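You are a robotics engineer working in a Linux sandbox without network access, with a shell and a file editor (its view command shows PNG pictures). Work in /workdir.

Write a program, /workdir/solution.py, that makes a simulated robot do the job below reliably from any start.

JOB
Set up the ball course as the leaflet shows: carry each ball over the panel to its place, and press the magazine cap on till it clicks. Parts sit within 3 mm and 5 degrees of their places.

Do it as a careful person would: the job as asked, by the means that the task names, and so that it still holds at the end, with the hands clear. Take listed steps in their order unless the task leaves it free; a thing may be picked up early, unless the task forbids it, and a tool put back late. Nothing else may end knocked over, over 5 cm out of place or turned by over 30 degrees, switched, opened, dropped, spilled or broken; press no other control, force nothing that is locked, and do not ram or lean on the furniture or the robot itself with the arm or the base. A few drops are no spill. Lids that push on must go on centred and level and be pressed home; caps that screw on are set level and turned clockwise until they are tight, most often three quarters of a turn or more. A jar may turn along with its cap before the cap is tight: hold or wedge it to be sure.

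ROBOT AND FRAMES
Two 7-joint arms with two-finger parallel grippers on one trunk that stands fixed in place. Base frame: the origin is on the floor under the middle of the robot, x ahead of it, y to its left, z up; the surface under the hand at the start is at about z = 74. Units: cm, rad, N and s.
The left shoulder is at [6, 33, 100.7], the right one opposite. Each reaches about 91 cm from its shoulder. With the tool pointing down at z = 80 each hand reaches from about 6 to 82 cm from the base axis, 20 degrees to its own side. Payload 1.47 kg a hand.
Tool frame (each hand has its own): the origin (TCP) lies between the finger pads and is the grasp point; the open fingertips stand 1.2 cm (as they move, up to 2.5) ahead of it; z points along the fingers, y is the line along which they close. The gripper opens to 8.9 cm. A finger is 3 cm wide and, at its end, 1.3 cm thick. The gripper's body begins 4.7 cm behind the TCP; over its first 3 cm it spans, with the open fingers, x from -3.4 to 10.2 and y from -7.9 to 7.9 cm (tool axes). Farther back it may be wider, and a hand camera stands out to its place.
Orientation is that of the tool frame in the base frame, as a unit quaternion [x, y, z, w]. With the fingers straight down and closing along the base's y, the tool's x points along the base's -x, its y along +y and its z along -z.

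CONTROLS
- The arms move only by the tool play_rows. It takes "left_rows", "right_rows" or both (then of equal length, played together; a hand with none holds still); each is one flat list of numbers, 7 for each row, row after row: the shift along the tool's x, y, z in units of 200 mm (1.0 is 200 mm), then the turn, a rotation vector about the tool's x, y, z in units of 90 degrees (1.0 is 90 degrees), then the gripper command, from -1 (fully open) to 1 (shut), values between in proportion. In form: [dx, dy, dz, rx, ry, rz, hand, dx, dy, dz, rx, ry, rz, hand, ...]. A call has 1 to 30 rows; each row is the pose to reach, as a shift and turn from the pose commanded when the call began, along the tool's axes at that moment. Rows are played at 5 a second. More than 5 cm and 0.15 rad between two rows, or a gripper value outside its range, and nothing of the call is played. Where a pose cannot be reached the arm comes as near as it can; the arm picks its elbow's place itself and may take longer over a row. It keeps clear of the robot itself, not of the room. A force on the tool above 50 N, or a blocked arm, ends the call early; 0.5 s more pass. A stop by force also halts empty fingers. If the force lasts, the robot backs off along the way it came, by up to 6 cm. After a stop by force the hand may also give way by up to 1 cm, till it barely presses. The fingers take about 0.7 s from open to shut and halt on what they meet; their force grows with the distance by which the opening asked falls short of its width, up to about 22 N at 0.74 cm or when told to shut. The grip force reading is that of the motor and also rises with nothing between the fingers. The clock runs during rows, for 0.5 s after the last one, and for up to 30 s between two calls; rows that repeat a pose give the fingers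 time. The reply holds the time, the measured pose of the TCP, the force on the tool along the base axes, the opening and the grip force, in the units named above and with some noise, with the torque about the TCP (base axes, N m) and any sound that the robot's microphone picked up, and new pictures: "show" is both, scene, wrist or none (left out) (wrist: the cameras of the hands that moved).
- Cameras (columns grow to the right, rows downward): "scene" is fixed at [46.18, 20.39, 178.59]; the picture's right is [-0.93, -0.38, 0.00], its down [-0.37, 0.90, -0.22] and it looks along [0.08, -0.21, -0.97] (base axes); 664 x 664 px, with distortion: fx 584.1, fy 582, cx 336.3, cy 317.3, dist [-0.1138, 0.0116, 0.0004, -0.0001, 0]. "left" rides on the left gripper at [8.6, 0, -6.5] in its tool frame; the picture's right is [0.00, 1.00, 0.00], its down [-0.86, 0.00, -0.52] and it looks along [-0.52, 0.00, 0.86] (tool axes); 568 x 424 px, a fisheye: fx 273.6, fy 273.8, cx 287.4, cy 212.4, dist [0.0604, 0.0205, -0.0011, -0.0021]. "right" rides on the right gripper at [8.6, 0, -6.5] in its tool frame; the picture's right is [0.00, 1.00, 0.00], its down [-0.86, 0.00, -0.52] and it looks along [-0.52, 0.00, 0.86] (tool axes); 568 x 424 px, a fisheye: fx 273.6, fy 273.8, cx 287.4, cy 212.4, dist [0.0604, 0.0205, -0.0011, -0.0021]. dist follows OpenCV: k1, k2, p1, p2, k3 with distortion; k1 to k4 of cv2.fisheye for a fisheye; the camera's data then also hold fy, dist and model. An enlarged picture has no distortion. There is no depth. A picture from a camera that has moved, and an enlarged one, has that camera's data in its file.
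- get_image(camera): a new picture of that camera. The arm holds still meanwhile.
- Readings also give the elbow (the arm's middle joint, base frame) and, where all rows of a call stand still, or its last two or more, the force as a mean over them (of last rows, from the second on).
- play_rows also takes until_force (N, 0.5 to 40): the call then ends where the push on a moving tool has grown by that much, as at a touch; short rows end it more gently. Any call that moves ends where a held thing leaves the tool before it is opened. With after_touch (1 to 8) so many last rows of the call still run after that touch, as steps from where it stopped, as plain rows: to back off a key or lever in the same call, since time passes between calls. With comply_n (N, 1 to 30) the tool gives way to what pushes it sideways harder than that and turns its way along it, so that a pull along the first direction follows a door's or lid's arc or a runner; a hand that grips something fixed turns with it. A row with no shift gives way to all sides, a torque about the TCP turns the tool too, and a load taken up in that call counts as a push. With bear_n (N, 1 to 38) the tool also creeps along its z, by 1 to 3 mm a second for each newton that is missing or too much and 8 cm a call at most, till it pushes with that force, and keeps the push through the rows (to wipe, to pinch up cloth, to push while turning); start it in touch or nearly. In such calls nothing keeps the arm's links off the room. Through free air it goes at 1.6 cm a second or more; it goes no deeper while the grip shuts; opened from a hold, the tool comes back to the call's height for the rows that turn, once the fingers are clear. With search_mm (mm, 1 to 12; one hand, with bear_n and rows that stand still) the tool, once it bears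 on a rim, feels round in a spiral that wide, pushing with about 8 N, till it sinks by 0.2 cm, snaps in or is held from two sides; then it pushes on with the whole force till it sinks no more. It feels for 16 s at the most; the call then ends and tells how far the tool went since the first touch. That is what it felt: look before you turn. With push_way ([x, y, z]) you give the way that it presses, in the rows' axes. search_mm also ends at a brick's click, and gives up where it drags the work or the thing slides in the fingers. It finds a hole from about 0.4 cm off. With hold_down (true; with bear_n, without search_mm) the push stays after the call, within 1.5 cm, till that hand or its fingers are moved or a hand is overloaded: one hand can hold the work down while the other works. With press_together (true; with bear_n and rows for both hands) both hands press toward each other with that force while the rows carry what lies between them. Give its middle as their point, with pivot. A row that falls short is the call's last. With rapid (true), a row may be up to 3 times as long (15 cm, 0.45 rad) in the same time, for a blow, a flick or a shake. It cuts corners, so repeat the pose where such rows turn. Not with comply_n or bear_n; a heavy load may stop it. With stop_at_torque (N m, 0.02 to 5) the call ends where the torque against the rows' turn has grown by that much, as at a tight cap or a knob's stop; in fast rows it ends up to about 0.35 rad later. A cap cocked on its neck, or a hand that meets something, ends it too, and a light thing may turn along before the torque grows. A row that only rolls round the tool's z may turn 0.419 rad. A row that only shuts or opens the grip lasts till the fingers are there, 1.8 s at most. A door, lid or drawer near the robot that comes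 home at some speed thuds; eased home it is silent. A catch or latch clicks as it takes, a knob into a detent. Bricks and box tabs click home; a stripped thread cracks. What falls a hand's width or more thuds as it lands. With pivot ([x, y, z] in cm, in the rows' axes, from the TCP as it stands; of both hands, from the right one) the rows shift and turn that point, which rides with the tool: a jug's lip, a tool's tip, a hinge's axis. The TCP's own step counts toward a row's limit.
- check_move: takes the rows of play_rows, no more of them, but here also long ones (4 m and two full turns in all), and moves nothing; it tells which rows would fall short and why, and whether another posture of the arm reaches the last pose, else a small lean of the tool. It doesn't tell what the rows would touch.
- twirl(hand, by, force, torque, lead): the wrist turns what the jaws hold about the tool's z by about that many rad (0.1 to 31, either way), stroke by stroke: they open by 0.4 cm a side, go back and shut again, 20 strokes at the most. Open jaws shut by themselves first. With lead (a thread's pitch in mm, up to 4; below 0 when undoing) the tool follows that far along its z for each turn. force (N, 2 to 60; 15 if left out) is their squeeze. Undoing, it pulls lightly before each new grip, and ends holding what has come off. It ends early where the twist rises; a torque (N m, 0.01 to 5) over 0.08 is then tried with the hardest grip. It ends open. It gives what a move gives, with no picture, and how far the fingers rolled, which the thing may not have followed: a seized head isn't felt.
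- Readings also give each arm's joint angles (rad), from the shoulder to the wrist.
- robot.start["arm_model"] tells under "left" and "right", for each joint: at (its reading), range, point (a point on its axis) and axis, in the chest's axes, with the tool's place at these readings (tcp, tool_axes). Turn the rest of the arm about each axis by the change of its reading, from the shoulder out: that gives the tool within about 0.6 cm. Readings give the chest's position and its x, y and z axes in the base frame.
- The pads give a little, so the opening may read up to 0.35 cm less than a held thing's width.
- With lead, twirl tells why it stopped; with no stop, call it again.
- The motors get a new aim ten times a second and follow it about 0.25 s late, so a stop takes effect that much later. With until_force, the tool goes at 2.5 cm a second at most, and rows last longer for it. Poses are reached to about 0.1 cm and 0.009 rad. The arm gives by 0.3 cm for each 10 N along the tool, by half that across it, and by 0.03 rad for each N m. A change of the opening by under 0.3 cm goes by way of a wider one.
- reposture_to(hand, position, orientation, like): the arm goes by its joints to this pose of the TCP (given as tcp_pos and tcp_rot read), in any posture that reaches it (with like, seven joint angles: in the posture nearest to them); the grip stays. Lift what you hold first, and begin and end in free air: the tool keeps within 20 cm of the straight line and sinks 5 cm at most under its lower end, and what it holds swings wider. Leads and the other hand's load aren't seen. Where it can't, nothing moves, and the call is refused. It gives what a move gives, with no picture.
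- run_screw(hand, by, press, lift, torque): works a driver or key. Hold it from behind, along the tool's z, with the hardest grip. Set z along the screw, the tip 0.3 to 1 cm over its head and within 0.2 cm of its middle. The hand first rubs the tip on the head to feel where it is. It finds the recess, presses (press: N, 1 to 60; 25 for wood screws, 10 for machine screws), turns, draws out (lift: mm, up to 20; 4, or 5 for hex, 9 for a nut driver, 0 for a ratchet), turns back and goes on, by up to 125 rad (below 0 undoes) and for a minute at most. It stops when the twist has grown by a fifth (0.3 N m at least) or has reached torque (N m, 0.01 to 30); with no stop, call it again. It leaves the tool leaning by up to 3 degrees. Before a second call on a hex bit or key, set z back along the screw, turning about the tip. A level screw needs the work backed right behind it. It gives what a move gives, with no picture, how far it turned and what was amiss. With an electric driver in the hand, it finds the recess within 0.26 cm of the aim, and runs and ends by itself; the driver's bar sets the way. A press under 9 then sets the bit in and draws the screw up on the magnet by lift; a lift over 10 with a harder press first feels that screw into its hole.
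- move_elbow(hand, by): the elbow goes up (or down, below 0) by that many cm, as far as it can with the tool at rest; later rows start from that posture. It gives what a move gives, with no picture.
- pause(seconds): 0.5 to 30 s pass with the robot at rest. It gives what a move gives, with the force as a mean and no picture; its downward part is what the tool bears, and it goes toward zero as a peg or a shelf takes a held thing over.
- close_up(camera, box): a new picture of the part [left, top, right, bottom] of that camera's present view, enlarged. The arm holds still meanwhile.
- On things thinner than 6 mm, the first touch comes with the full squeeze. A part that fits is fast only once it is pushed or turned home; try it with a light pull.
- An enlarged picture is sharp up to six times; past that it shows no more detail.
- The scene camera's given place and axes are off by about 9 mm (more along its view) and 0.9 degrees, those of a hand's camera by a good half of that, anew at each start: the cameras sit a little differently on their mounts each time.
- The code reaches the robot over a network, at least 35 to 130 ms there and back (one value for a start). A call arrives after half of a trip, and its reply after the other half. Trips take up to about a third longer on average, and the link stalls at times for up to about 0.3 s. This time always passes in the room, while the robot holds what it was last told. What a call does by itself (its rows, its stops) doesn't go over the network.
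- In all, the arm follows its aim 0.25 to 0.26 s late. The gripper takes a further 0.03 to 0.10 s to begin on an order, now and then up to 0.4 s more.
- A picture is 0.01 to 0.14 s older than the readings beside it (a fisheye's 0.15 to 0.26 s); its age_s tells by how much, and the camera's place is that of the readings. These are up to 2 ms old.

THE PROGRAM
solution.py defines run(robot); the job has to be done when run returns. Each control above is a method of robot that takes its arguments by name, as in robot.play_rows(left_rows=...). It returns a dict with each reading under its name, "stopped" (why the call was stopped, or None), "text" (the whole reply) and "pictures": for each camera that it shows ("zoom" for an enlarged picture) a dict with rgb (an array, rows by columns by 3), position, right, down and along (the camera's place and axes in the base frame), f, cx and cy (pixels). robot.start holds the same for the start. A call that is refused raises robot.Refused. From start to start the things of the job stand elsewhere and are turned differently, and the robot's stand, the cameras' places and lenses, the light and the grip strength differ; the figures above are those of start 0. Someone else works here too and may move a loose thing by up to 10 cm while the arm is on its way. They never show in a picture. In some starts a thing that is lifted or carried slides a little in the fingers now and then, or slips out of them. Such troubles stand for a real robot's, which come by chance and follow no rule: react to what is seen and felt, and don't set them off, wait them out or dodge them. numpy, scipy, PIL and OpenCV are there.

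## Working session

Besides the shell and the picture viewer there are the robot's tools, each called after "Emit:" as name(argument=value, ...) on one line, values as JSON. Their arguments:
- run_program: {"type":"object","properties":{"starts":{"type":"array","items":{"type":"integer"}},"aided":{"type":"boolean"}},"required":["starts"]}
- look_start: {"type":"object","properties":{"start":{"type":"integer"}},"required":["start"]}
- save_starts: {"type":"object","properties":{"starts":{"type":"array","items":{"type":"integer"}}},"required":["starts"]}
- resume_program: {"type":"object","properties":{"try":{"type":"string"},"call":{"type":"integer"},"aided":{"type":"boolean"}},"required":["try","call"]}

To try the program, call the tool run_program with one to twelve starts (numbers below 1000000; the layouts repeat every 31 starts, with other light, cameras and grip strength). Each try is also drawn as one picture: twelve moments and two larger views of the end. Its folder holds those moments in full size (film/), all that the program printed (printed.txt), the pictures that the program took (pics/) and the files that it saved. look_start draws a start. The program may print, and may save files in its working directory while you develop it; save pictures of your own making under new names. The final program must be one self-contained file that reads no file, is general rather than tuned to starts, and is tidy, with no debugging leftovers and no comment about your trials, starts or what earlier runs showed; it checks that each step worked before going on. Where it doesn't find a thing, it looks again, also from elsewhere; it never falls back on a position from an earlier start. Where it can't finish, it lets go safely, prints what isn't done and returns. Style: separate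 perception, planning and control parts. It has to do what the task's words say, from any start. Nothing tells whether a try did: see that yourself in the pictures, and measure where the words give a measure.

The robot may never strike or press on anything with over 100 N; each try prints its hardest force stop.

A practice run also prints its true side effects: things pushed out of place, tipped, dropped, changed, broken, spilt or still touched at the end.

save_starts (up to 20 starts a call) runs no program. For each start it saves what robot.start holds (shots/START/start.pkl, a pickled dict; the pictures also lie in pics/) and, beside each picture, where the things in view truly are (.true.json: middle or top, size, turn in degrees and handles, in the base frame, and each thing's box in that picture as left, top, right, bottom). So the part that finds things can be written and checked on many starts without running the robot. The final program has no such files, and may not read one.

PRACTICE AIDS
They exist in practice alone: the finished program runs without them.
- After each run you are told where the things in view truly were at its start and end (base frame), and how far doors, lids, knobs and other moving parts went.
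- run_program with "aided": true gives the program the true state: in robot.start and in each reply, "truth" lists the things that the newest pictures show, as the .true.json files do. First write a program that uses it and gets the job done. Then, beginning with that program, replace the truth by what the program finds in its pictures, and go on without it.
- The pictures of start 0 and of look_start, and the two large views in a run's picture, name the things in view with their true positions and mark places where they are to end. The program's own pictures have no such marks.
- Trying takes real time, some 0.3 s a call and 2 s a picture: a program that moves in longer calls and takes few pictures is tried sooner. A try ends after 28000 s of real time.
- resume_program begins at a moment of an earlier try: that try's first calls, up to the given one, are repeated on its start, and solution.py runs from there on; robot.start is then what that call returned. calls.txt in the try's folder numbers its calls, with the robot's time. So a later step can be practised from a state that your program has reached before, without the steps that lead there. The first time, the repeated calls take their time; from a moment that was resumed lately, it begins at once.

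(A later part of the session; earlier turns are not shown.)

```bash
cd /workdir; cat src/f_plan.py src/g_control.py
```

```text
class Seat(NamedTuple):
    """Where the hand is to leave a thing, how far above that it comes clear of its holder, and how hard to push it there."""
    thing: Thing
    pose: Pose
    depth: float
    push: float


def on_level(thing, pose):
    return Seat(thing, pose, 0.6, 3.0) if isinstance(thing, Ball) else Seat(thing, pose, 2.0, 6.0)


class Step(NamedTuple):
    """A step of the leaflet: the thing's place on its carrier, and how far it is to fall there from the hand."""
    thing: Thing
    carrier: Thing
    place: Pose
    depth: float
    push: float
    fall: float = 0.0

    def target(self, table):
        return table.poses[self.carrier] @ self.place

    def seat(self, table):
        return Seat(self.thing, self.target(table) @ Pose(self.fall * Z), self.depth, self.push)

    def is_done(self, table, cm=0.35, degrees=4.5):
        known = self.thing in table.poses and self.carrier in table.poses
        return known and is_at(self.thing, table.poses[self.thing], self.target(table), cm, degrees)


def is_at(thing, pose, target, cm, degrees):
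    lean = 0 if isinstance(thing, Ball) else angle_between(pose.axis, target.axis)
    return np.linalg.norm(pose(thing.middle) - target(thing.middle)) < cm and lean < degrees


def in_tube(ball, layer):
    height = (2 * layer + 1) * Ball.RADIUS
    return Step(ball, TUBE, Pose(height * Z), 0.6, 0.0, Tube.HEIGHT + 1.4 - height)


def on_stand(ball, stand):
    return Step(ball, stand, Pose((stand.height + np.sqrt(Ball.RADIUS ** 2 - Stand.HOLLOW ** 2)) * Z), 0.6, 3.0)


def in_socket(thing, mouth, depth=Panel.SOCKET_DEPTH):
    return Step(thing, PANEL, Pose(mouth - depth * Z), depth, 8.0)


STEPS = (in_socket(PLATE, Panel.GUIDE_MOUTH, Panel.GUIDE_MOUTH[2] - Panel.TOP),
         in_socket(TUBE, Panel.TUBE_MOUTH),
         in_tube(BLACK, 0), in_tube(WHITE, 1), in_tube(RED, 2),
         Step(CAP, TUBE, Pose((Tube.HEIGHT - Cap.SKIRT) * Z), Cap.SKIRT, 20.0),
         in_socket(SHORT_STAND, Panel.NEAR_MOUTH), in_socket(TALL_STAND, Panel.FAR_MOUTH),
         on_stand(ORANGE, SHORT_STAND), on_stand(GREEN, TALL_STAND))


def open_steps(table):
    return [step for step in STEPS if not step.is_done(table)]


class Stop(NamedTuple):
    """A tool pose at which to take or leave a thing, how wide the fingers open there and how much room they have."""
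    cost: float
    tool: Pose
    opening: float
    gap: float


class Transfer(NamedTuple):
    cost: float
    side: str
    pick: Stop
    place: Stop

    @property
    def roomy(self):
        return self.pick.gap > 0.45


def spins(step):
    return [Pose(R=turn(Z, yaw)) for yaw in range(0, 360, step)]


def hold(point, width, bite, tilt, aside=0.0):
    """The tool pose that has the point `bite` cm behind the fingertips and `aside` cm off the pads' middle."""
    return stance(point, 0, tilt) @ Pose((-aside, 0, bite - tip_reach(width)))


def holds_of(thing):
    """The ways to hold a thing, as tool poses in its frame, and the turns that leave the thing as it is."""
    tilts = (0, 7, 14, 21, 30, 40, 50, 60, 70, 80, 90, -10, -25, -45)
    if isinstance(thing, Ball):
        return ([hold(0 * Z, thing.width, 0.9, 0)],
                [spin @ Pose(R=turn(Y, -tilt) @ turn(X, roll)) for spin in spins(10)
                 for tilt in (0, 6, 12, 18, 25, 32, 40, -10) for roll in (0, -11, 11)])
    if thing is PLATE:
        return [hold((along, 0, thing.HEIGHT - 1.2), thing.width, 1.8, tilt)
                for along in (0, 2.5, -2.5) for tilt in (0, 10, 20, -10, -20)], spins(180)
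    if thing is CAP:
        return [hold((0.35 + 0.85 * np.sin(np.radians(abs(tilt)))) * Z, thing.width, 0, tilt, -0.7 * np.clip(tilt / 15, -1, 1))
                for tilt in (0, 6, 12, 18, 24, 30, 36, -8, -16)], spins(10)
    if thing is TUBE:
        return [hold((thing.HEIGHT - 1.8) * Z, thing.width, 1.6, tilt) for tilt in tilts], spins(10)
    return [hold((thing.height - 0.6) * Z, thing.width, 1.3, tilt) for tilt in tilts], spins(10)


def forearm(side, tool):
    wrist = wrist_of(side, tool.p, tool.axis)
    return cylinder(5.5, (-4, 25)).placed(Pose(wrist, aligning(Z, SHOULDERS[side] - wrist)))


class Room:
    """What the hand has to keep clear of."""
    CRUISE = TABLE + 15.0
    FAR = 2.0

    def __init__(self, table, without=None, more=()):
        self.clouds = [pose(thing.skin) for thing, pose in table.poses.items() if thing is not without] + list(more)
        self.lows, self.highs = np.array([(cloud.min(0), cloud.max(0)) for cloud in self.clouds]).swapaxes(0, 1)

    def gaps(self, side, tool, body):
        """How far the body (a list of solids in the tool's frame) and the forearm keep from the table and each thing."""
        gaps = np.full(len(self.clouds) + 1, self.FAR)
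        for solids in [part.placed(tool) for part in body] + [forearm(side, tool)]:
            low, high = solids.bounds()
            gaps[-1] = min(gaps[-1], 2 * (low[2] - TABLE))
            low, high = low - self.FAR, high + self.FAR
            for i in np.flatnonzero(((self.highs > low) & (self.lows < high)).all(1)):
                near = self.clouds[i][((self.clouds[i] > low) & (self.clouds[i] < high)).all(1)]
                gaps[i] = solids.distance(near).min(initial=gaps[i])
        return gaps

    def above(self, tool, body, extra=0.0):
        """The tool pose, raised till the body clears whatever may stand loose on the table."""
        return tool.shifted(max(0.0, self.CRUISE + extra - join(body).placed(tool).bounds()[0][2]) * Z)

    def flight(self, side, tools, body):
        """A clear route from the first tool pose to above the last one, by way of those between."""
        best = (-np.inf, None)
        for extra in np.arange(0, 19, 1.5):
            route = [leaned(side, self.above(tool, body, extra)) for tool in tools]
            samples = sweep([stance_of(side, tool) for tool in route], 3.0, 15.0)
            gap = min(self.gaps(side, tool, body).min() for tool in samples)
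            if gap > best[0] + 0.1:
                best = gap, route
            if gap >= self.FAR:
                break
        return best[1]


def posture_costs(side, tools, rise):
    """How awkward each pose is for the arm, which must be able to rise from it; infinite where it cannot be taken."""
    position, axes = np.array([tool.p for tool in tools]), np.array([tool.R for tool in tools])
    spare = np.minimum(*(reach_left(side, position + lift * Z, axes[:, :, 2]) for lift in (0, rise)))
    outward, heading = position - SHOULDERS[side], np.cross(Z, axes[:, :, 1])
    twist = abs(wrap(np.degrees(np.arctan2(heading[:, 1], heading[:, 0]) - np.arctan2(outward[:, 1], outward[:, 0]))))
    tilt, roll = np.degrees(np.arccos(np.clip(-axes[:, 2, 2], -1, 1))), np.degrees(np.arcsin(abs(axes[:, 2, 1])))
    costs = (1 - ramp(spare, 0.5, 5)) ** 2 + 1.5 * (twist / MOST_TWIST) ** 3 + tilt / 40 + roll / 15
    return np.where((spare > 0.5) & (twist < MOST_TWIST) & (tilt < 92) & (roll < 20), costs, np.inf)


def best_stop(room, side, tools, rise, openings, bound, drawbacks=0.0):
    """The best of some tool poses, if it costs less than the bound."""
    best, costs = None, posture_costs(side, tools, rise) + drawbacks
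    bodies = [[HAND_BODY, fingers(opening)] for _, opening in openings]
    for rank, i in enumerate(np.argsort(costs)):
        if costs[i] >= bound or best and rank > 50 * best.cost:
            break
        for (extra, opening), body in zip(openings, bodies):
            if costs[i] + extra < bound:
                gaps = room.gaps(side, tools[i], body)
                total = costs[i] + extra + 3 * ((1 - gaps / room.FAR) ** 2).sum()
                if gaps.min() > 0.15 and total < bound:
                    best, bound = Stop(total, tools[i], opening, gaps.min()), total - 0.1
    return best


def plan_transfer(table, seat, refused=(), any_roomy=False):
    """Chooses the arm and the tool poses that take a thing to its seat, or returns None.

    `refused` lists sides and tool poses that have turned out not to work.
    """
    thing, start = seat.thing, table.poses[seat.thing]
    room, (holds, turns), best = Room(table, thing), holds_of(thing), None
    if isinstance(thing, Ball):
        start = Pose(start.p)

    def stop(side, pose, way, rise, openings, bound, drawback=0.0):
        tools = [pose @ spin @ way for spin in turns]
        failed = [any(side == s and tool.near(other, 1.0, 20) for s, other in refused) for tool in tools]
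        return best_stop(room, side, tools, rise, openings, bound, drawback + np.where(failed, np.inf, 0.0))

    for way, side in itertools.product(holds, SIDES):
        bound, lopsided = best.cost if best else 30.0, 0.4 * abs(way.p[0]) if thing is PLATE else 0.0
        pick = stop(side, start, way, 4.0, [(0, thing.width + 2.4), (0.8, thing.width + 1.2)], bound, lopsided)
        place = pick and stop(side, seat.pose, way, seat.depth + 2, [(0, thing.width + 1.5)], bound - pick.cost)
        if place:
            best = Transfer(pick.cost + place.cost, side, pick, place)
            if any_roomy and best.roomy:
                break
    return best


def has_room(table, seat, refused):
    plan = plan_transfer(table, seat, refused, any_roomy=True)
    return plan is not None and plan.roomy


def will_have_room(table, step, refused):
    """Tells whether the hand will get at the step's thing easily once the steps before it are done."""
    for earlier in itertools.takewhile(lambda other_step: other_step is not step, STEPS):
        if not earlier.is_done(table):
            table = table.with_thing(earlier.thing, earlier.target(table))
    return has_room(table, step.seat(table), refused)


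def free_spots(table, thing):
    """A few places on the bare table, beside or in front of the panel, that lie well apart from everything."""
    spots = table.panel(grid(np.arange(-18, 7, 2), np.arange(-44, 39, 2), [0]))
    room = np.minimum(table.solids(without=[thing]).distance(spots + Z), 10) - 0.01 * abs(spots[:, 1])
    chosen = []
    for spot in spots[np.argsort(-room)][:np.count_nonzero(room > 5)]:
        if len(chosen) < 3 and all(np.linalg.norm(spot - taken) > 15 for taken in chosen):
            chosen.append(spot)
    return chosen


def plan_clearing(table, refused):
    """A seat on the bare table for a thing that would be hard to get at when its turn comes, or that is in another's way."""
    steps = [step for step in STEPS if step.thing in table.poses and not step.is_done(table, 2.0, 20)]
    for number, step in enumerate(steps):
        if will_have_room(table, step, refused):
            continue
        at = table.poses[step.thing].p
        for mover in steps[number:]:
            thing = mover.thing
            if thing is PLATE or np.linalg.norm(table.poses[thing].p - at) > 14:
                continue
            for spot in free_spots(table, thing):
                seat = on_level(thing, thing.rests[0][0].shifted(spot))
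                after = table.with_thing(thing, seat.pose)
                if not will_have_room(after, step, refused):
                    continue
                if will_have_room(after, mover, refused) and has_room(table, seat, refused):
                    return seat
    return None


def plan_watch(table, side, seat, holder):
    """Where the free hand stands to see a thing from the side while the other hand, at `holder`, seats it. May be None."""
    arm = join([join([HAND_BODY, fingers(seat.thing.width)]).placed(holder), forearm(other(side), holder)])
    room = Room(table, more=[arm._replace(half=arm.half + 4.0).skin(3.0)])
    screens, points = join([table.solids(without=[TUBE]), arm]), seat.pose(seat.thing.skin[::7]) + 0.5 * seat.depth * Z
    tools, drawbacks = [], []
    for bearing, slant in itertools.product(range(0, 360, 15), (52, 62)):
        sight, facing = turn(Z, bearing) @ turn(Y, -slant) @ -Z, stance((0, 0, 0), bearing, slant + 9)
        tool = room.above(facing.shifted(points.mean(0) - 30 * sight - facing(CAMERA_MOUNT.p)), [HAND_BODY, fingers(OPEN)])
        hidden = screens.hides(points, tool(CAMERA_MOUNT.p)).mean()
        tools.append(tool)
        drawbacks.append(4 * hidden + 3 * (1 - abs(sight @ holder.R[:, 1])))
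    stop = best_stop(room, side, tools, 0.0, [(0, OPEN)], 30.0, np.array(drawbacks))
    return stop and stop.tool


def plan_press(table):
    """The arm, and the tool pose that sets its shut fingertips on the middle of the cap."""
    top, room = table.poses[CAP](Cap.HEIGHT * Z), Room(table, CAP)
    tools = [stance(top, yaw, tilt) @ Pose((1.55 if tilt else 0, 0, -tip_reach(0)))
             for yaw in range(0, 360, 15) for tilt in (0, 8, 16, 24, 32)]
    stops = {side: best_stop(room, side, tools, 3.0, [(0, 0.0)], 30.0) for side in SIDES}
    side = min(SIDES, key=lambda side: stops[side].cost if stops[side] else np.inf)
    return side, stops[side]


def clamped(thing, grip):
    """The pose in the tool frame that the closing fingers give a thing: centred and square between the pads."""
    if thing is PLATE:
        squaring = aligning(grip.R[:, 1], np.sign(grip.R[1, 1]) * Y)
    else:
        squaring = np.eye(3) if isinstance(thing, Ball) else aligning(grip.axis, grip.axis * [1, 0, 1])
    return Pose(squaring @ grip.p * [1, 0, 1], squaring @ grip.R)


def following(thing, tool, before, after):
    """The tool pose that stands to the thing at `after` as the given one did at `before`, turned no more than need be."""
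    return squared_up(thing, tool, tool.inverse() @ before, after)


def squared_up(thing, tool, grip, goal):
    """The tool pose nearest to the given one that puts the held thing at the goal."""
    held = tool @ grip
    if isinstance(thing, Ball):
        correction = np.eye(3)
    elif thing is PLATE:
        correction = max((goal.R @ spin.R @ held.R.T for spin in spins(180)), key=np.trace)
    else:
        correction = aligning(held.axis, goal.axis)
    return Pose(goal.p - correction @ tool.R @ grip.p, correction @ tool.R)


def plan_place(table, seat, side, grip, planned):
    """Where the tool has to be to seat a thing as it now sits in the fingers, or None. The planned stop is kept if it still does."""
    room, openings = Room(table, seat.thing), [(0, planned.opening)]
    kept = squared_up(seat.thing, planned.tool, grip, seat.pose)
    if reach_left(side, kept.p + seat.depth * Z, kept.axis) > -0.3 and room.gaps(side, kept, [HAND_BODY, fingers(planned.opening)]).min() > 0:
        return planned._replace(tool=kept)
    way = Pose(-grip.p @ DOWNWARD, DOWNWARD) if isinstance(seat.thing, Ball) else grip.inverse()
    return best_stop(room, side, [seat.pose @ spin @ way for spin in holds_of(seat.thing)[1]], seat.depth + 1, openings, 30.0)


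def corner_first(depth):
    """Poses of the plate, from its seat, that lead it into the guides: one corner goes in and leans on its guide, then the other."""
    corner, lean = -6 * X, turn(Y, -4)
    path = [Pose(corner + (x, 0, depth + z), lean) @ Pose(-corner) for x, z in ((0.17, 0.4), (0.17, -0.5), (-0.16, -0.5), (-0.12, -1.3))]
    return path + [Pose((depth - 1.3) * Z)]


# ======================================================================================
# Control
# ======================================================================================

class Setback(Exception):
    """Something did not go as planned; the step may be tried again."""


class Rig:
    """The robot's arms and cameras, with their latest readings."""
    PACES = {"quick": (9.0, 18.0), "steady": (4.5, 7.8), "slow": (2.0, 4.0), "feel": (0.45, 1.5), "creep": (0.15, 1.0)}

    def __init__(self, robot):
        self.robot, self.readings = robot, dict(robot.start)
        self.cameras = {name: Camera(name) for name in ("scene", *SIDES)}
        self.asked_opening = dict.fromkeys(SIDES, OPEN)
        self.clicks = 0

    def tool(self, side):
        return Pose(self.readings[side + "_tcp_pos"], Rotation.from_quat(self.readings[side + "_tcp_rot"]).as_matrix())

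    def opening(self, side):
        return self.readings[side + "_opening"]

    def force(self, side):
        return np.array(self.readings[side + "_ft_force"])

    def stance(self, side):
        return stance_of(side, self.tool(side), SIDES[side] * np.degrees(self.readings[side + "_joint angles"][6]))

    def view(self, camera, picture):
        if camera in SIDES:
            other_hand = [part.placed(self.tool(other(camera))) for part in (HAND_BODY, fingers(self.opening(other(camera))))]
            return View(picture, self.cameras[camera], self.tool(camera), self.opening(camera), other_hand)
        return View(picture, self.cameras[camera])

    def start_views(self):
        return [self.view(name, picture) for name, picture in self.robot.start["pictures"].items()]

    def look(self, camera):
        return self.view(camera, self.robot.get_image(camera=camera)["pictures"][camera])

    def close_up(self, side, points, margin=1.0):
        """An enlarged view of the points from a hand's camera."""
        eye = self.tool(side) @ CAMERA_MOUNT
        wide = View({**self.robot.start["pictures"][side], "position": eye.p, **dict(zip(("right", "down", "along"), eye.R.T))}, Camera(side))
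        pixels = wide.project(points)
        half = np.clip(np.ptp(pixels, axis=0).max() / 2 + margin * wide.scale_at(points.mean(0)), 48, 170)
        middle = np.clip((pixels.min(0) + pixels.max(0)) / 2, half, wide.size - half)
        frame = [int(edge) for edge in (*(middle - half), *(middle + half))]
        return self.view(side, self.robot.close_up(camera=side, box=frame)["pictures"]["zoom"])

    def play(self, steps, **options):
        """Plays rows given for each hand as poses in its present tool frame."""
        length, rows = max(map(len, steps.values())), {}
        for side, poses in steps.items():
            grip = float(np.clip(1 - 2 * self.asked_opening[side] / OPEN, -1, 1))
            poses = poses + poses[-1:] * (length - len(poses))
            rows[side + "_rows"] = [float(v) for p in poses for v in (*p.p / 20, *rotvec(p.R) / (np.pi / 2), grip)]
        try:
            reply = self.robot.play_rows(**rows, **options)
        except self.robot.Refused as refusal:
            raise Setback(f"a move was refused ({refusal})") from refusal
        self.readings.update(reply)
        self.clicks += any(word in str(reply.get("heard")) for word in ("click", "snap"))
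        return reply

    def move(self, routes, pace="steady", rest=2, **options):
        """Takes each given hand through its list of poses and lets it come to rest. Returns the last reply."""
        paths = {side: sweep([self.stance(side)] + [stance_of(side, p) for p in poses], *self.PACES[pace])
                 for side, poses in routes.items()}
        paths = {side: poses + poses[-1:] * rest for side, poses in paths.items()}
        if pace == "quick":
            options["rapid"] = True
        while True:
            steps = {side: [self.tool(side).inverse() @ p for p in poses[:30]] for side, poses in paths.items()}
            overturned = [i for poses in steps.values() for i, p in enumerate(poses) if np.linalg.norm(rotvec(p.R)) > 2.8]
            count = max(1, min(overturned + [30]))
            reply = self.play({side: poses[:count] for side, poses in steps.items()}, **options)
            paths = {side: poses[count:] for side, poses in paths.items() if poses[count:]}
            if reply["stopped"] or not paths:
                return reply

    def shift(self, shifts, pace, rest=2, **options):
        """Moves each given hand straight by a vector of the base frame, without turning it."""
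        count = max(1, int(np.ceil(max(map(np.linalg.norm, shifts.values())) / self.PACES[pace][0])))
        shares = [*np.arange(1, count + 1) / count, *[1.0] * rest]
        if pace == "quick":
            options["rapid"] = True
        for first in range(0, len(shares), 30):
            begun = shares[first - 1] if first else 0.0
            reply = self.play({side: [Pose((share - begun) * shift @ self.tool(side).R) for share in shares[first:first + 30]]
                               for side, shift in shifts.items()}, **options)
            if reply["stopped"]:
                break
        return reply

    def set_fingers(self, side, opening):
        self.asked_opening[side] = opening
        return self.play({side: [Pose()] * 2})
```

```bash
cd /workdir; cat src/h_job.py
```

```text
class Lookout:
    """Takes the cameras where they are needed and keeps the map of the table up to date."""
    WIDE = (((-8, 24, 0), 0, 33, 46), ((4, 34, 0), 25, 50, 48))
    CLOSE = (((0, 2, 3), 40, 35, 33), ((0, 2, 3), -95, 35, 33))

    def __init__(self, rig):
        self.rig, self.table, self.watcher = rig, None, None
        self.swerves = itertools.cycle((0, -1, 1))

    def travel(self, goals):
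        """Takes empty hands to the given poses, over everything that is known."""
        rig, routes = self.rig, {}
        if self.watcher in goals:
            self.watcher = None
        for side, goal in goals.items():
            if not rig.tool(side).near(goal, 1, 3):
                body = [HAND_BODY, fingers(max(rig.opening(side), rig.asked_opening[side]))]
                routes[side] = Room(self.table).flight(side, [rig.tool(side), goal], body) if self.table else [goal]
        if routes:
            rig.move(routes, "quick")

    def park(self, *sides):
        self.travel({side: parking(side) for side in sides})

    def tour(self, middle, enlarge=False):
        """Goes round the table with both hands, a little differently each time, and returns the views."""
        rig, views, swerve = self.rig, [], next(self.swerves)

        def station(side, offset, yaw, tilt, distance):
            target = middle + np.multiply(offset, (1, SIDES[side], 1)) + 4 * swerve * X
            return drawn_in(side, viewpoint(target, (yaw + 12 * swerve) * SIDES[side], tilt, distance))

        rig.asked_opening = dict.fromkeys(SIDES, OPEN)
        for stop in self.WIDE:
            self.travel({side: station(side, *stop) for side in SIDES})
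            views += [rig.look(side) for side in SIDES]
        for side, stop in itertools.product(reversed(SIDES), self.CLOSE):
            self.travel({side: station(side, *stop), other(side): parking(other(side))})
            views.append(rig.look(side))
            if enlarge:
                views.append(rig.close_up(side, middle + grid((-8, 8), (-17, 17), [Panel.TOP])))
        self.park(*SIDES)
        return views + [rig.look("scene")]

    def find_panel(self):
        """Finds the panel, calibrates the cameras on it, and returns the plain views that were taken for that."""
        rig = self.rig
        guess, share = rough_panel(rig.start_views())
        rig.shift({side: max(110 - rig.tool(side).p[2], 0) * Z for side in SIDES}, "quick", rest=0)
        for _ in range(3):
            if share < 0.3:
                self.travel({side: stance((40, 22 * sign, 115), 0, 35) for side, sign in SIDES.items()})
                guess, share = rough_panel([rig.look(camera) for camera in rig.cameras])
            if guess is not None:
                views = self.tour(guess.p, enlarge=True)
                panel, agreeing = calibrate(views, guess)
                if all(sum(view.camera.name == side for view in agreeing) >= 3 for side in SIDES):
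                    self.table = Table(panel)
                    return [view for view in views if view.plain and (view.camera.name in SIDES or view in agreeing)]
            share = 0.0
        raise Setback("the panel was not found")

    def search(self, views, things):
        """Looks for the things all over the table, first where they were last seen and where they belong."""
        table = self.table
        search = Search(table, views, table.panel.p[:2] + (8, -8), (42, 62))
        for thing in things:
            hints = [table.poses.pop(thing)] if thing in table.poses else []
            hints += [step.target(table) for step in STEPS if step.thing is thing and step.carrier in table.poses and not step.fall]
            if thing is PARTS_RACK and PLATE in table.poses:
                hints += [table.poses[PLATE] @ spin @ PartsRack.SLOT.inverse() for spin in spins(180)]
            pose = search.find(thing, hints)
            if pose is not None:
                table.poses[thing] = pose

    def survey(self):
        self.search(self.find_panel(), (LEAFLET, BINDER, BALL_RACK, PLATE, PARTS_RACK, *PARTS[1:]))

    def take_stock(self):
        """Looks round the table, makes sure of what has been placed and finds everything else anew."""
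        table = self.table
        self.park(*SIDES)
        for step in open_steps(table)[:1]:
            if step.fall:
                self.peek(step, "left")
        views, settled = self.tour(table.panel.p), set()
        for step in reversed(STEPS):
            if step.is_done(table):
                vouched_for = step.fall or step.thing in settled
                if vouched_for or table.examine(step.thing, [table.poses[step.thing]], views, 0).edges > 0.3:
                    settled |= {step.thing, step.carrier}
        if open_steps(table) or not settled >= set(PARTS):
            self.search(views, [thing for thing in (BALL_RACK, PARTS_RACK, *PARTS) if thing not in settled])

    def check_around(self, side, thing):
        """Makes sure from above that the thing and its loose neighbours are where they were. Returns those that are not."""
        table, view, moved = self.table, self.rig.look(side), []
        middle, loose = table.poses[thing].p, [step.thing for step in open_steps(table)]
        for near in [thing] + [t for t in loose if t is not thing and t in table.poses]:
            before = table.poses[near]
            if near is thing or np.linalg.norm(before.p - middle) < 26 and table.shows(near, view):
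                sighting = table.examine(near, [before], [view], 0.44)
                if near is thing and sighting.plausible:
                    table.poses[near] = sighting.pose
                elif near is thing or sighting.edges < 0.3:
                    pose = Search(table, [view], before.p[:2], (20, 20)).find(near)
                    if pose is not None:
                        table.poses[near] = pose
                        moved.append(near)
                    elif near is thing:
                        raise Setback(f"the {thing} is no longer where it was")
        return moved

    def pinpoint(self, side, thing):
        """Measures a loose thing in an enlarged view. Returns whether it is there."""
        before = self.table.poses[thing]
        view = self.rig.close_up(side, before(thing.skin))
        sighting = self.table.examine(thing, [before], [view], 0.66, STANDING)
        if sighting.plausible:
            self.table.poses[thing] = sighting.pose
        return sighting.plausible

    def watch(self, side, seat, holder):
        """Brings the free hand's camera to the side of the seat."""
        tool = plan_watch(self.table, side, seat, holder)
        if tool is not None:
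            self.rig.asked_opening[side] = OPEN
            self.travel({side: tool})
            self.watcher = side

    def close_ups(self, side, thing, pose):
        return [self.rig.close_up(camera, pose(thing.skin), 1.5) for camera in (side, self.watcher) if camera]

    def measure_grip(self, side, thing, grip):
        """The held thing's pose in the tool frame."""
        tool = self.rig.tool(side)
        sighting = self.table.examine_held(thing, clamped(thing, grip), self.close_ups(side, thing, tool @ grip))
        if sighting.edges < 0.25:
            raise Setback(f"the {thing} does not show between the fingers")
        return tool.inverse() @ sighting.pose

    def confirm(self, side, thing, left_at):
        """Notes the pose of a thing that has just been let go, if it shows there."""
        sighting = self.table.examine(thing, [left_at], self.close_ups(side, thing, left_at), 0.3, FREE)
        if sighting.plausible:
            self.table.poses[thing] = sighting.pose

    def peek(self, step, side):
        """Looks down the tube, and notes the step's ball there if it lies on top."""
        mouth, target = self.table.poses[TUBE](Tube.HEIGHT * Z), step.target(self.table)
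        self.travel({side: viewpoint(mouth, azimuth(mouth - SHOULDERS[side]), 31, 20)})
        if self.table.colour_of(self.rig.look(side), target(0.8 * spokes(12))) == step.thing.colour:
            self.table.poses[step.thing] = target


class Handler:
    """Picks things up, carries them and puts them in their seats."""

    def __init__(self, rig, lookout):
        self.rig, self.lookout, self.table = rig, lookout, lookout.table
        self.refused = []
        self.side = self.thing = self.grip = self.origin = None

    @property
    def holding(self):
        return self.thing is not None and abs(self.rig.opening(self.side) - self.thing.width + 0.1) < 0.4

    @property
    def held_pose(self):
        return self.rig.tool(self.side) @ self.grip

    def height_over(self, seat):
        return (self.held_pose.p - seat.pose.p)[2]

    def check_hold(self):
        if self.thing is not None and not self.holding:
            raise Setback(f"the {self.thing} slipped out of the fingers")

    def go(self, route, pace, stop=None, **options):
        """Moves the working hand. Returns whether a touch ended the move; raises where anything else went wrong."""
        for poses in (route, route[-1:]):
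            stopped = self.rig.move({self.side: poses}, pace, **options)["stopped"]
            self.check_hold()
            if stopped and "until_force" not in options:
                raise Setback(stopped)
            if stopped or self.rig.tool(self.side).near(route[-1], 1.0, 4):
                return bool(stopped)
        self.refused.append((self.side, stop.tool if stop else route[-1]))
        raise Setback("the arm fell short of a pose")

    def shift(self, vector, pace, **options):
        self.rig.shift({self.side: vector}, pace, **options)
        self.check_hold()

    def line_up(self, tool, point, within):
        """Takes out what a move to the tool pose has left sideways at a point of the tool frame."""
        for _ in range(3):
            error = tool(point) - self.rig.tool(self.side)(point)
            if np.hypot(*error[:2]) > within:
                self.shift(error, "slow", rest=1)

    def approach(self, seat):
        """Brings the open fingers right over the thing, following it if it is moved meanwhile. Returns the plan."""
        rig, table, thing = self.rig, self.table, seat.thing
        for _ in range(4):
            plan, planned_at = plan_transfer(table, seat, self.refused), table.poses[thing]
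            if plan is None:
                raise Setback(f"no hand can take the {thing} to its place")
            side = self.side = plan.side
            self.lookout.park(other(side))
            rig.asked_opening[side] = plan.pick.opening
            self.lookout.travel({side: plan.pick.tool})
            if self.lookout.check_around(side, thing):
                continue
            tool = following(thing, plan.pick.tool, planned_at, table.poses[thing])
            top, tips = thing.solids.placed(table.poses[thing]).bounds()[1], fingers(plan.pick.opening).placed(tool).bounds()[0]
            self.go([leaned(side, tool.shifted((top[2] + 1.5 - tips[2]) * Z))], "steady", plan.pick)
            if not self.lookout.pinpoint(side, thing):
                raise Setback(f"the {thing} could not be made out from above")
            return plan._replace(pick=plan.pick._replace(tool=following(thing, plan.pick.tool, planned_at, table.poses[thing])))
        raise Setback(f"things kept moving round the {thing}")

    def take(self, seat):
        """Picks the thing up. Returns the stop that was planned for leaving it."""
        rig, thing = self.rig, seat.thing
        plan = self.approach(seat)
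        if self.go([plan.pick.tool.shifted(2 * Z), plan.pick.tool], "feel", plan.pick, rest=1, until_force=5):
            self.refused.append((self.side, plan.pick.tool))
            raise Setback(f"the fingers met something on their way to the {thing}")
        self.line_up(plan.pick.tool, 0 * Z, 0.12)
        rig.set_fingers(self.side, 0)
        start = self.table.poses.pop(thing)
        self.thing, self.grip = thing, clamped(thing, rig.tool(self.side).inverse() @ start)
        self.origin = on_level(thing, start), plan.pick
        if not self.holding:
            raise Setback(f"the fingers did not close on the {thing}")
        self.go([rig.tool(self.side).shifted(3 * Z)], "slow", rest=1)
        taken, self.grip = self.grip, self.lookout.measure_grip(self.side, thing, self.grip)
        if not self.grip.inverse().near(taken.inverse(), 1.5, 25):
            raise Setback(f"the {thing} slid in the fingers")
        return plan.place

    def hover(self, seat, stop):
        return leaned(self.side, stop.tool.shifted((seat.depth + 3) * Z))

    def carry(self, seat, stop, by_way_of=()):
        """Carries the thing to above its seat, where the other hand comes to watch unless it is a ball."""
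        side, over = self.side, self.hover(seat, stop)
        body = [HAND_BODY, fingers(self.thing.width), self.thing.solids.placed(self.grip)]
        between = [Pose((*point[:2], over.p[2]), over.R) for point in by_way_of]
        self.lookout.park(other(side))
        self.go(Room(self.table).flight(side, [self.rig.tool(side), *between, over], body) + [over], "steady", stop)
        if not isinstance(self.thing, Ball):
            self.lookout.watch(other(side), seat, stop.tool)

    def aim(self, seat, stop):
        """Looks how the thing sits in the fingers. Returns the stop that seats it."""
        for _ in range(4):
            self.grip = self.lookout.measure_grip(self.side, self.thing, self.grip)
            planned, stop = stop, plan_place(self.table, seat, self.side, self.grip, stop)
            if stop is None:
                raise Setback(f"the {self.thing} has turned too far in the fingers")
            if stop.tool.near(planned.tool, 1.0, 4):
                break
            if stop.tool.near(planned.tool, 8, 30):
                self.go([self.hover(seat, stop)], "slow", stop)
            else:
                self.carry(seat, stop)
        return stop

    def lower(self, seat, stop, goal):
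        """Leads the thing into its seat and pushes it home, unless it catches on the way in."""
        path = corner_first(seat.depth) if self.thing is PLATE else [Pose((seat.depth + z) * Z) for z in (0.4, -0.5)]
        first, *lead = (goal.shifted(pose.p) if self.thing is not PLATE else seat.pose @ pose @ seat.pose.inverse() @ goal for pose in path)
        self.go([first], "slow", stop, rest=1)
        self.line_up(first, self.grip.p, 0.06)
        if seat.depth > 1:
            if self.go(lead, "creep", stop, rest=0, until_force=7):
                return
            self.go([goal.shifted(0.4 * Z)], "feel", stop, rest=0, until_force=10)
        beyond = 0.5 + 0.06 * seat.push if seat.push else 0.0
        self.shift(-(self.height_over(seat) + beyond) * Z, "creep", rest=1, until_force=seat.push or 4)

    def is_seated(self, seat):
        if isinstance(self.thing, Ball):
            return self.height_over(seat) < 0.6
        self.grip = self.lookout.measure_grip(self.side, self.thing, self.grip)
        return is_at(self.thing, self.held_pose, seat.pose, 0.6 if self.thing is CAP else 0.35, 4.5)

    def put(self, seat, stop):
        """Seats the thing, lets go of it and raises the hand. Returns where the thing was left."""
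        for aside in (0 * X, 0 * X, 0 * X, *(0.15 * spokes(4))):
            stop = self.aim(seat, stop)
            self.lower(seat, stop, stop.tool.shifted(aside))
            if self.is_seated(seat):
                break
            self.shift((seat.depth + 2 - self.height_over(seat)) * Z, "slow")
        else:
            raise Setback(f"the {self.thing} did not go in")
        left_at = self.held_pose
        self.rig.set_fingers(self.side, stop.opening)
        self.thing = None
        self.go([leaned(self.side, self.rig.tool(self.side).shifted(rise * Z)) for rise in (3.5, 7)], "slow")
        return left_at

    def press_cap(self):
        """Presses on the middle of the cap with the shut fingertips."""
        self.side, stop = plan_press(self.table)
        if stop is None:
            raise Setback("no hand can press the cap")
        self.lookout.park(other(self.side))
        self.rig.asked_opening[self.side] = 0.0
        self.lookout.travel({self.side: stop.tool})
        self.go([stop.tool.shifted(1.5 * Z)], "slow", stop)
        self.shift(-4.0 * Z, "creep", rest=1, until_force=28)
        self.go([stop.tool.shifted(2 * Z)], "slow", stop, rest=0)
        self.rig.asked_opening[self.side] = OPEN
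        self.go([leaned(self.side, stop.tool.shifted(7 * Z))], "slow", stop)

    def clear_out(self):
        """After a setback: puts back what is still held, opens the fingers and raises the hand."""
        rig = self.rig
        if self.holding:
            seat, stop = self.origin
            if np.hypot(*(self.held_pose.p - seat.pose.p)[:2]) > 1.5:
                with suppress(Setback):
                    self.carry(seat, stop)
                    self.table.poses[seat.thing] = self.put(seat, stop)
            if self.holding:
                rig.shift({self.side: -(self.height_over(seat) + 1) * Z}, "feel", until_force=4)
                self.table.poses[seat.thing] = seat.pose
        if self.side:
            rig.set_fingers(self.side, min(OPEN, max(rig.opening(self.side), rig.asked_opening[self.side] - 1.5) + 1.5))
            rig.shift({self.side: 3 * Z}, "slow", rest=0)
        self.thing = None


# ======================================================================================
# The job
# ======================================================================================

class Job:
    MOST_TRIES = 3
    MOST_CLEARINGS = 4

    def __init__(self, robot):
        self.rig = Rig(robot)
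        self.lookout = Lookout(self.rig)
        self.handler = None
        self.clearings = 0
        self.cap_pressed = False

    @property
    def table(self):
        return self.lookout.table

    def to_do(self):
        return [step for step in STEPS if not (self.table and step.is_done(self.table) and (step.thing is not CAP or self.cap_pressed))]

    def make_room(self):
        """Moves things that are, or will be, hard to get at or in the way to the bare table."""
        handler = self.handler
        while self.clearings < self.MOST_CLEARINGS and (seat := plan_clearing(self.table, handler.refused)):
            self.clearings += 1
            stop = handler.take(seat)
            handler.carry(seat, stop)
            self.lookout.confirm(handler.side, seat.thing, handler.put(seat, stop))

    def bring(self, step):
        """Takes the step's thing to its place and looks whether it is there."""
        handler, thing = self.handler, step.thing
        if thing not in self.table.poses:
            raise Setback(f"the {thing} was not found")
        self.make_room()
        seat = step.seat(self.table)
        stop = handler.take(seat)
        handler.carry(seat, stop, [self.table.panel(2 * Y)] if isinstance(thing, Ball) else [])
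        left_at = handler.put(seat, stop)
        if step.fall:
            self.lookout.peek(step, handler.side)
        else:
            self.lookout.confirm(handler.side, thing, left_at)

    def close_magazine(self, step):
        """Puts the cap on, and presses it once more if it has not clicked or does not sit right."""
        if not step.is_done(self.table, 2.0, 20):
            clicks = self.rig.clicks
            self.bring(step)
            self.cap_pressed = self.rig.clicks > clicks
        if step in self.to_do() and step.is_done(self.table, 2.0, 20):
            self.handler.press_cap()
            self.cap_pressed = True
            del self.table.poses[CAP]
            self.lookout.confirm(self.handler.side, CAP, step.target(self.table))

    def work(self):
        """Takes the open steps in their order, and looks everything over after a setback and at the end."""
        tries = Counter()
        while steps := self.to_do():
            step = steps[0]
            tries[step.thing] += 1
            if tries[step.thing] > self.MOST_TRIES:
                raise Setback(f"the {step.thing} could not be put in its place")
            try:
                (self.close_magazine if step.thing is CAP else self.bring)(step)
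                if step in self.to_do():
                    raise Setback(f"the {step.thing} does not show at its place")
                if self.to_do():
                    continue
            except Setback as trouble:
                print(f"Setback: {trouble}.")
                self.handler.clear_out()
            self.lookout.take_stock()

    def run(self):
        """Returns the things that are not at their places in the end."""
        try:
            self.lookout.survey()
            self.handler = Handler(self.rig, self.lookout)
            self.work()
        except Setback as trouble:
            print(f"Giving up: {trouble}.")
        return [step.thing for step in self.to_do()]


def run(robot):
    left = Job(robot).run()
    print("Not in place: " + ", ".join(map(str, left)) if left else "The ball course is set up.")
```

```bash
cd /workdir; cat dev/rec.py dev/key.sh dev/common.py; ls runs/016_start120; cat runs/016_start120/calls.txt | sed -n 1,80p | cut -c1-220
```

```text
# ---- development recorder ----
import pickle, time
np.set_printoptions(suppress=True,precision=2,linewidth=200)
class _Rec:
    def __init__(s, robot):
        s.r = robot; s.start = robot.start; s.Refused = robot.Refused; s.f = open('rec.pkl', 'wb'); s.n = 0; s.clock=0
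        pickle.dump(dict(robot.start), s.f)
    def __getattr__(s, name):
        def call(**k):
            try: out = getattr(s.r, name)(**k)
            except s.Refused as e:
                pickle.dump((name, k, {'refused': str(e)}), s.f); s.f.flush(); raise
            s.n += 1; s.clock=out.get('clock',s.clock)
            if out.get('heard') or out.get('stopped'): _log('   call',name,out.get('heard'),(out.get('stopped') or '')[:90])
            _truth(name,out)
            pickle.dump((name, k, dict(out)), s.f); s.f.flush()
            return out
        return call
_J=[None];_T={}
_NAMES={PLATE:'hurdle plate',TUBE:'magazine tube',CAP:'magazine cap',SHORT_STAND:'short ball stand',TALL_STAND:'tall ball stand'}
def _mid(th): lo,hi=th.solids.bounds();return (lo+hi)/2
def _true(th,near,out=None):
    L=[t for t in (out or _T.get('last',{})).get('truth',[]) if t['name']==_NAMES.get(th,'practice ball')]
    return min(L,key=lambda t:np.linalg.norm(t['centre']-near)) if L else None
def _truth(name,out):
    if 'truth' not in out: return
    _T['last']=out
    h=_J[0] and _J[0].handler
    if not h or h.thing is None or _J[0].rig.asked_opening[h.side]>0 or h.side+'_tcp_pos' not in out:
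        if not h or h.thing is None: _T.pop('g',None)
        return
    tool=Pose(out[h.side+'_tcp_pos'],Rotation.from_quat(out[h.side+'_tcp_rot']).as_matrix())
    t=_true(h.thing,(tool@h.grip)(_mid(h.thing)),out)
    if t is None: return
    g=tool.inverse()(t['centre']);old=_T.setdefault('g',h.grip(_mid(h.thing)))
    if np.linalg.norm(g-old)>0.16:
        _log('   TRUE slide',h.thing,((g-old)*10).round(1),'tilt',t['tilt'],'at',t['centre'],'open',out[h.side+'_opening']);_T['g']=g
def _terr(th,pose):
    t=_true(th,pose(_mid(th))) if th in PARTS else None
    return ' TERR %s t%s'%(((pose(_mid(th))-t['centre'])*10).round(1),t['tilt']) if t else ''
_R=[None];_LOG=[None]
def _log(*a):
    if _LOG[0] is None: _LOG[0]=open('dev.log','w')
    print('%3d %3d'%(_R[0].n,_R[0].clock),*a,file=_LOG[0]);_LOG[0].flush()
def _pe(a,b): return '%s %s'%(((a.p-b.p)*10).round(1),(rotvec(a.R@b.R.T)*1000).round())
def _wrap(owner,name,fmt):
    f=owner[name] if isinstance(owner,dict) else getattr(owner,name)
    def g(*a,**k):
        out=f(*a,**k);t=fmt(out,*a,**k)
        if t: _log(t)
        return out
    owner.__setitem__(name,g) if isinstance(owner,dict) else setattr(owner,name,g)
_wrap(Table,'examine',lambda o,self,th,gs,vs,*a,**k:'   ex %s %dv%s %.2f %.2f %s at %s'%(th,len(vs),'' if vs[0].plain else 'z',o.edges,o.colours,_pe(o.pose,gs[0]),o.pose.p)+_terr(th,o.pose))
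_wrap(globals(),'plan_transfer',lambda o,tab,seat,*a,**k:not k and 'PLAN %s '%seat.thing+('%s %.1f gap %.2f %s %s'%(o.side,o.cost,o.pick.gap,stance_of(o.side,o.pick.tool).round(),stance_of(o.side,o.place.tool).round()) if o else 'NONE'))
_wrap(Lookout,'measure_grip',lambda o,self,side,th,g:'  grip %s %s open %.2f'%(o.p,_pe(o,g),self.rig.opening(side)))
_wrap(Table,'colour_of',lambda o,self,v,pts:'  peek %s %s'%(o,dict((c,round(float(x),2)) for c,x in zip(COLOURS,colours_at([v],self.panel,pts).mean(0)) if x>.05)))
_wrap(globals(),'plan_watch',lambda o,tab,side,*a:'  watch %s'%(o and stance_of(side,o).round()))
_wrap(globals(),'plan_clearing',lambda o,*a:o and 'CLEAR %s %s'%(o.thing,o.pose.p))
_wrap(Handler,'height_over',lambda o,self,seat:'  over %s F %s'%(((self.rig.tool(self.side)(self.grip.p)-seat.pose.p)*10).round(1),self.rig.force(self.side)))
_wrap(Lookout,'check_around',lambda o,*a:o and 'MOVED %s'%o)
_ji=Job.__init__
def _jinit(self,r): _ji(self,r);_J[0]=self
Job.__init__=_jinit
import sys
_S=[None]
def _state(o,self,camera,picture):
    j=_J[0]
    if j is None or j.table is None: return
    if _S[0] is None: _S[0]=open('state.pkl','wb')
    f=sys._getframe();callers=[]
    while f: callers.append(f.f_code.co_name);f=f.f_back
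    h=j.handler;P=lambda p:None if p is None else (p.p,p.R)
    pickle.dump(dict(n=_R[0].n,camera=camera,callers=callers[2:12],tool=P(o.tool),opening=o.opening,
        cams={n:(P(c.fault),np.mean(c.offsets,0) if c.offsets else None,c.table_colour) for n,c in self.cameras.items()},
        poses={t.name:P(p) for t,p in j.table.poses.items()},
        tools={s:(P(self.tool(s)),self.opening(s)) for s in SIDES},
        held=h and h.thing and (h.side,h.thing.name,P(h.grip))),_S[0]);_S[0].flush()
_wrap(Rig,'view',_state)
_print=print
def print(*a,**k):
    if 'file' not in k: _log('>>',*a)
    _print(*a,**k)
_run = run
def run(robot):
    t = time.time(); c = time.process_time();_R[0]=_Rec(robot)
    try: _run(_R[0])
    finally: print('real %.0f cpu %.0f' % (time.time() - t, time.process_time() - c))
#!/bin/sh
# key.sh run [from] [to]: the key lines of a try's log
for r in /workdir/runs/$1*; do echo "== $r"; awk -v a=${2:-23} -v b=${3:-9999} '$1>=a && $1<=b' $r/dev.log | grep -v ' 9v \| 1v \|watch\| over ' | awk '{k=$1 $3 $4 $5; if($3=="ex" && k==p){next}; p=k; print}' | sed 's/ the force on the tool changed by as much.*/ touch/; s/  */ /g; s/\[ /[/g; s/play_rows None stopped in//' | cut -c1-150; done
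import pickle,time,json,sys,glob,os
for f in sorted(glob.glob('/workdir/src/[a-f]_*.py')): exec(compile(open(f).read(),f,'exec'))
sys.path.insert(0,'/workdir/dev');from mont import mont
np.set_printoptions(suppress=True,precision=2,linewidth=200)
def loadlog(run):
    cams={n:Camera(n) for n in('scene','left','right')};V=[]
    for e in pickle.load(open(f'/workdir/runs/{run}/log.pkl','rb')):
        if 'pic' not in e: continue
        v=View(e['pic'],cams[e['cam']],None if e['tool'] is None else Pose(*e['tool']),e['opening']);v.tag=e['tag'];v.entry=e;V.append(v)
    return cams,V
def truth(start):
    T={}
    for c in ('scene','left','right'):
        for t in json.load(open(f'/workdir/shots/{start%31}/pics/000_{c}.true.json'))['things']: T[(t['name'],tuple(t['centre']))]=t
    return list(T.values())
def overlay(v,items,scale=1):
    im=cv2.resize(v.rgb,None,fx=scale,fy=scale,interpolation=cv2.INTER_CUBIC)
    for thing,pose in items:
        eye=pose.inverse()(v.pose.p);e=thing.outline(eye);vis=v.sees(pose(e.point))
        if thing.cover is not None: vis&=~thing.cover.hides(e.point,eye)
        for u in (v.project(pose(e.point[vis]))+.5)*scale-.5: cv2.circle(im,(int(u[0]*16),int(u[1]*16)),11,(255,0,255),-1,cv2.LINE_AA,4)
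    return im

import re
BALLS=('black','white','red','green','orange')
def run_truth(run):
    """True poses at the start, by short names (from the saved shots of the same layout)."""
    n=int(run.split('start')[1])%31
    T={}
    for c in ('scene','left','right'):
        for t in json.load(open(f'/workdir/shots/{n}/pics/000_{c}.true.json'))['things']: T.setdefault(t['name'],{})[tuple(t['centre'])]=t
    return {k:list(v.values()) for k,v in T.items()}
def calibrated(run,cache=True):
    cams,V=loadlog(run)
    f=f'/workdir/runs/{run}/cal.pkl'
    if cache and os.path.exists(f):
        p,R,F=pickle.load(open(f,'rb'))
        for n,c in cams.items(): c.fault=Pose(*F[n])
        return Pose(p,R),V
    g=rough_panel(V[:3])[0]
    pose,ok=calibrate([v for v in V[3:] if v.tag[:4] in('wide','clos','zoom','scen')][:13],g)
    pickle.dump((pose.p,pose.R,{n:(c.fault.p,c.fault.R) for n,c in cams.items()}),open(f,'wb'))
    print(run,'calibrated',pose.p,round(azimuth(pose.R[:,0]),2),len(ok))
    return pose,V
SURVEYS=[os.path.basename(r) for r in sorted(glob.glob('/workdir/runs/00[89]_*'))]
def loadrec(run):
    f=open(glob.glob(f'/workdir/runs/{run}*/rec.pkl')[0] if not os.path.exists(run) else run,'rb');start=pickle.load(f);L=[]
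    while True:
        try: L.append(pickle.load(f))
        except Exception: return start,L
def recpics(L):
    return [(i,k,p) for i,(n,a,r) in enumerate(L) for k,p in (r.get('pictures') or {}).items()]

THINGS={t.name:t for t in (PANEL,PARTS_RACK,BALL_RACK,LEAFLET,BINDER,*PARTS)}
TNAMES={PLATE:'hurdle plate',TUBE:'magazine tube',CAP:'magazine cap',SHORT_STAND:'short ball stand',TALL_STAND:'tall ball stand'}
def mid(th): lo,hi=th.solids.bounds();return (lo+hi)/2
class Case:
    def __init__(s,run,d,reply):
        s.run,s.d,s.n,s.callers,s.truth,s.reply=run,d,d['n'],d['callers'],reply.get('truth',[]),reply
        s.table=Table(Pose(*d['poses']['panel']),{THINGS[k]:Pose(*v) for k,v in d['poses'].items()})
        s.side,s.thing,s.grip=(d['held'][0],THINGS[d['held'][1]],Pose(*d['held'][2])) if d['held'] else (None,)*3
    @cached_property
    def view(s):
        d=s.d;cam=Camera(d['camera']);fault,off,col=d['cams'][d['camera']];cam.fault=Pose(*fault);cam.table_colour=col
        v=View(list(s.reply['pictures'].values())[0],cam,d['tool'] and Pose(*d['tool']),d['opening'],[p.placed(Pose(*t)) for k,(t,o) in d['tools'].items() if k!=d['camera'] for p in (HAND_BODY,fingers(o))])
        if off is not None: cam.offsets=[off]
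        return v
    def true(s,th,near):
        L=[t for t in s.truth if t['name']==TNAMES.get(th,'practice ball')]
        return min(L,key=lambda t:np.linalg.norm(t['centre']-near)) if L else None
    def terr(s,th,pose,near=None):
        t=s.true(th,pose(mid(th)) if near is None else near);return (pose(mid(th))-t['centre'])*10 if t else np.full(3,np.nan)
def cases(run,caller=None):
    run=os.path.basename(glob.glob(f'/workdir/runs/{run}*')[0]) if not os.path.exists(f'/workdir/runs/{run}') else run
    start,L=loadrec(f'/workdir/runs/{run}/rec.pkl');L=[l for l in L if 'refused' not in l[2]];f=open(f'/workdir/runs/{run}/state.pkl','rb');out=[]
    while True:
        try: d=pickle.load(f)
        except Exception: return out
        if caller is None or caller in d['callers']: out.append(Case(run,d,L[d['n']-1][2]))
def runs(pat): return [os.path.basename(r) for r in sorted(glob.glob('/workdir/runs/'+pat))]
calls.txt
dev.log
film
film.png
pics
printed.txt
rec.pkl
solution.py
state.pkl
1 1.9 s play_rows
2 4.8 s play_rows
3 6.2 s play_rows
4 6.2 s get_image
5 6.3 s get_image
6 8.1 s play_rows
7 8.1 s get_image
8 8.2 s get_image
9 10.2 s play_rows
10 10.2 s get_image
11 10.3 s close_up
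12 13.1 s play_rows
13 13.2 s get_image
14 13.2 s close_up
15 15.9 s play_rows
16 16.0 s get_image
17 16.1 s close_up
18 19.1 s play_rows
19 19.1 s get_image
20 19.2 s close_up
21 21.8 s play_rows
22 21.9 s get_image
23 55.0 s play_rows
24 55.0 s get_image
25 56.8 s play_rows
26 56.8 s close_up
27 60.4 s play_rows
28 61.8 s play_rows
29 63.1 s play_rows
30 63.2 s close_up
31 68.6 s play_rows
32 71.8 s play_rows
33 71.9 s close_up
34 72.0 s close_up
35 74.4 s play_rows
36 75.3 s play_rows
37 76.3 s play_rows
38 82.0 s play_rows
39 84.0 s play_rows
40 86.1 s play_rows
41 86.2 s close_up
42 86.2 s close_up
43 88.1 s play_rows
44 90.4 s play_rows
45 90.4 s close_up
46 90.5 s close_up
47 94.9 s play_rows
48 97.9 s play_rows
49 97.9 s get_image
50 99.4 s play_rows
51 99.5 s close_up
52 103.1 s play_rows
53 104.7 s play_rows
54 106.0 s play_rows
55 106.1 s close_up
56 108.5 s play_rows
57 109.6 s play_rows
58 110.6 s play_rows
59 112.5 s play_rows
60 114.5 s play_rows
61 114.6 s get_image
62 114.7 s get_image
63 116.5 s play_rows
64 116.5 s get_image
65 116.6 s get_image
66 118.9 s play_rows
67 119.0 s get_image
68 121.8 s play_rows
69 121.8 s get_image
70 124.7 s play_rows
71 124.8 s get_image
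72 127.7 s play_rows
73 127.8 s get_image
74 130.6 s play_rows
75 130.6 s get_image
76 155.0 s play_rows
77 155.1 s get_image
78 156.5 s play_rows
79 156.6 s close_up
80 160.2 s play_rows
```

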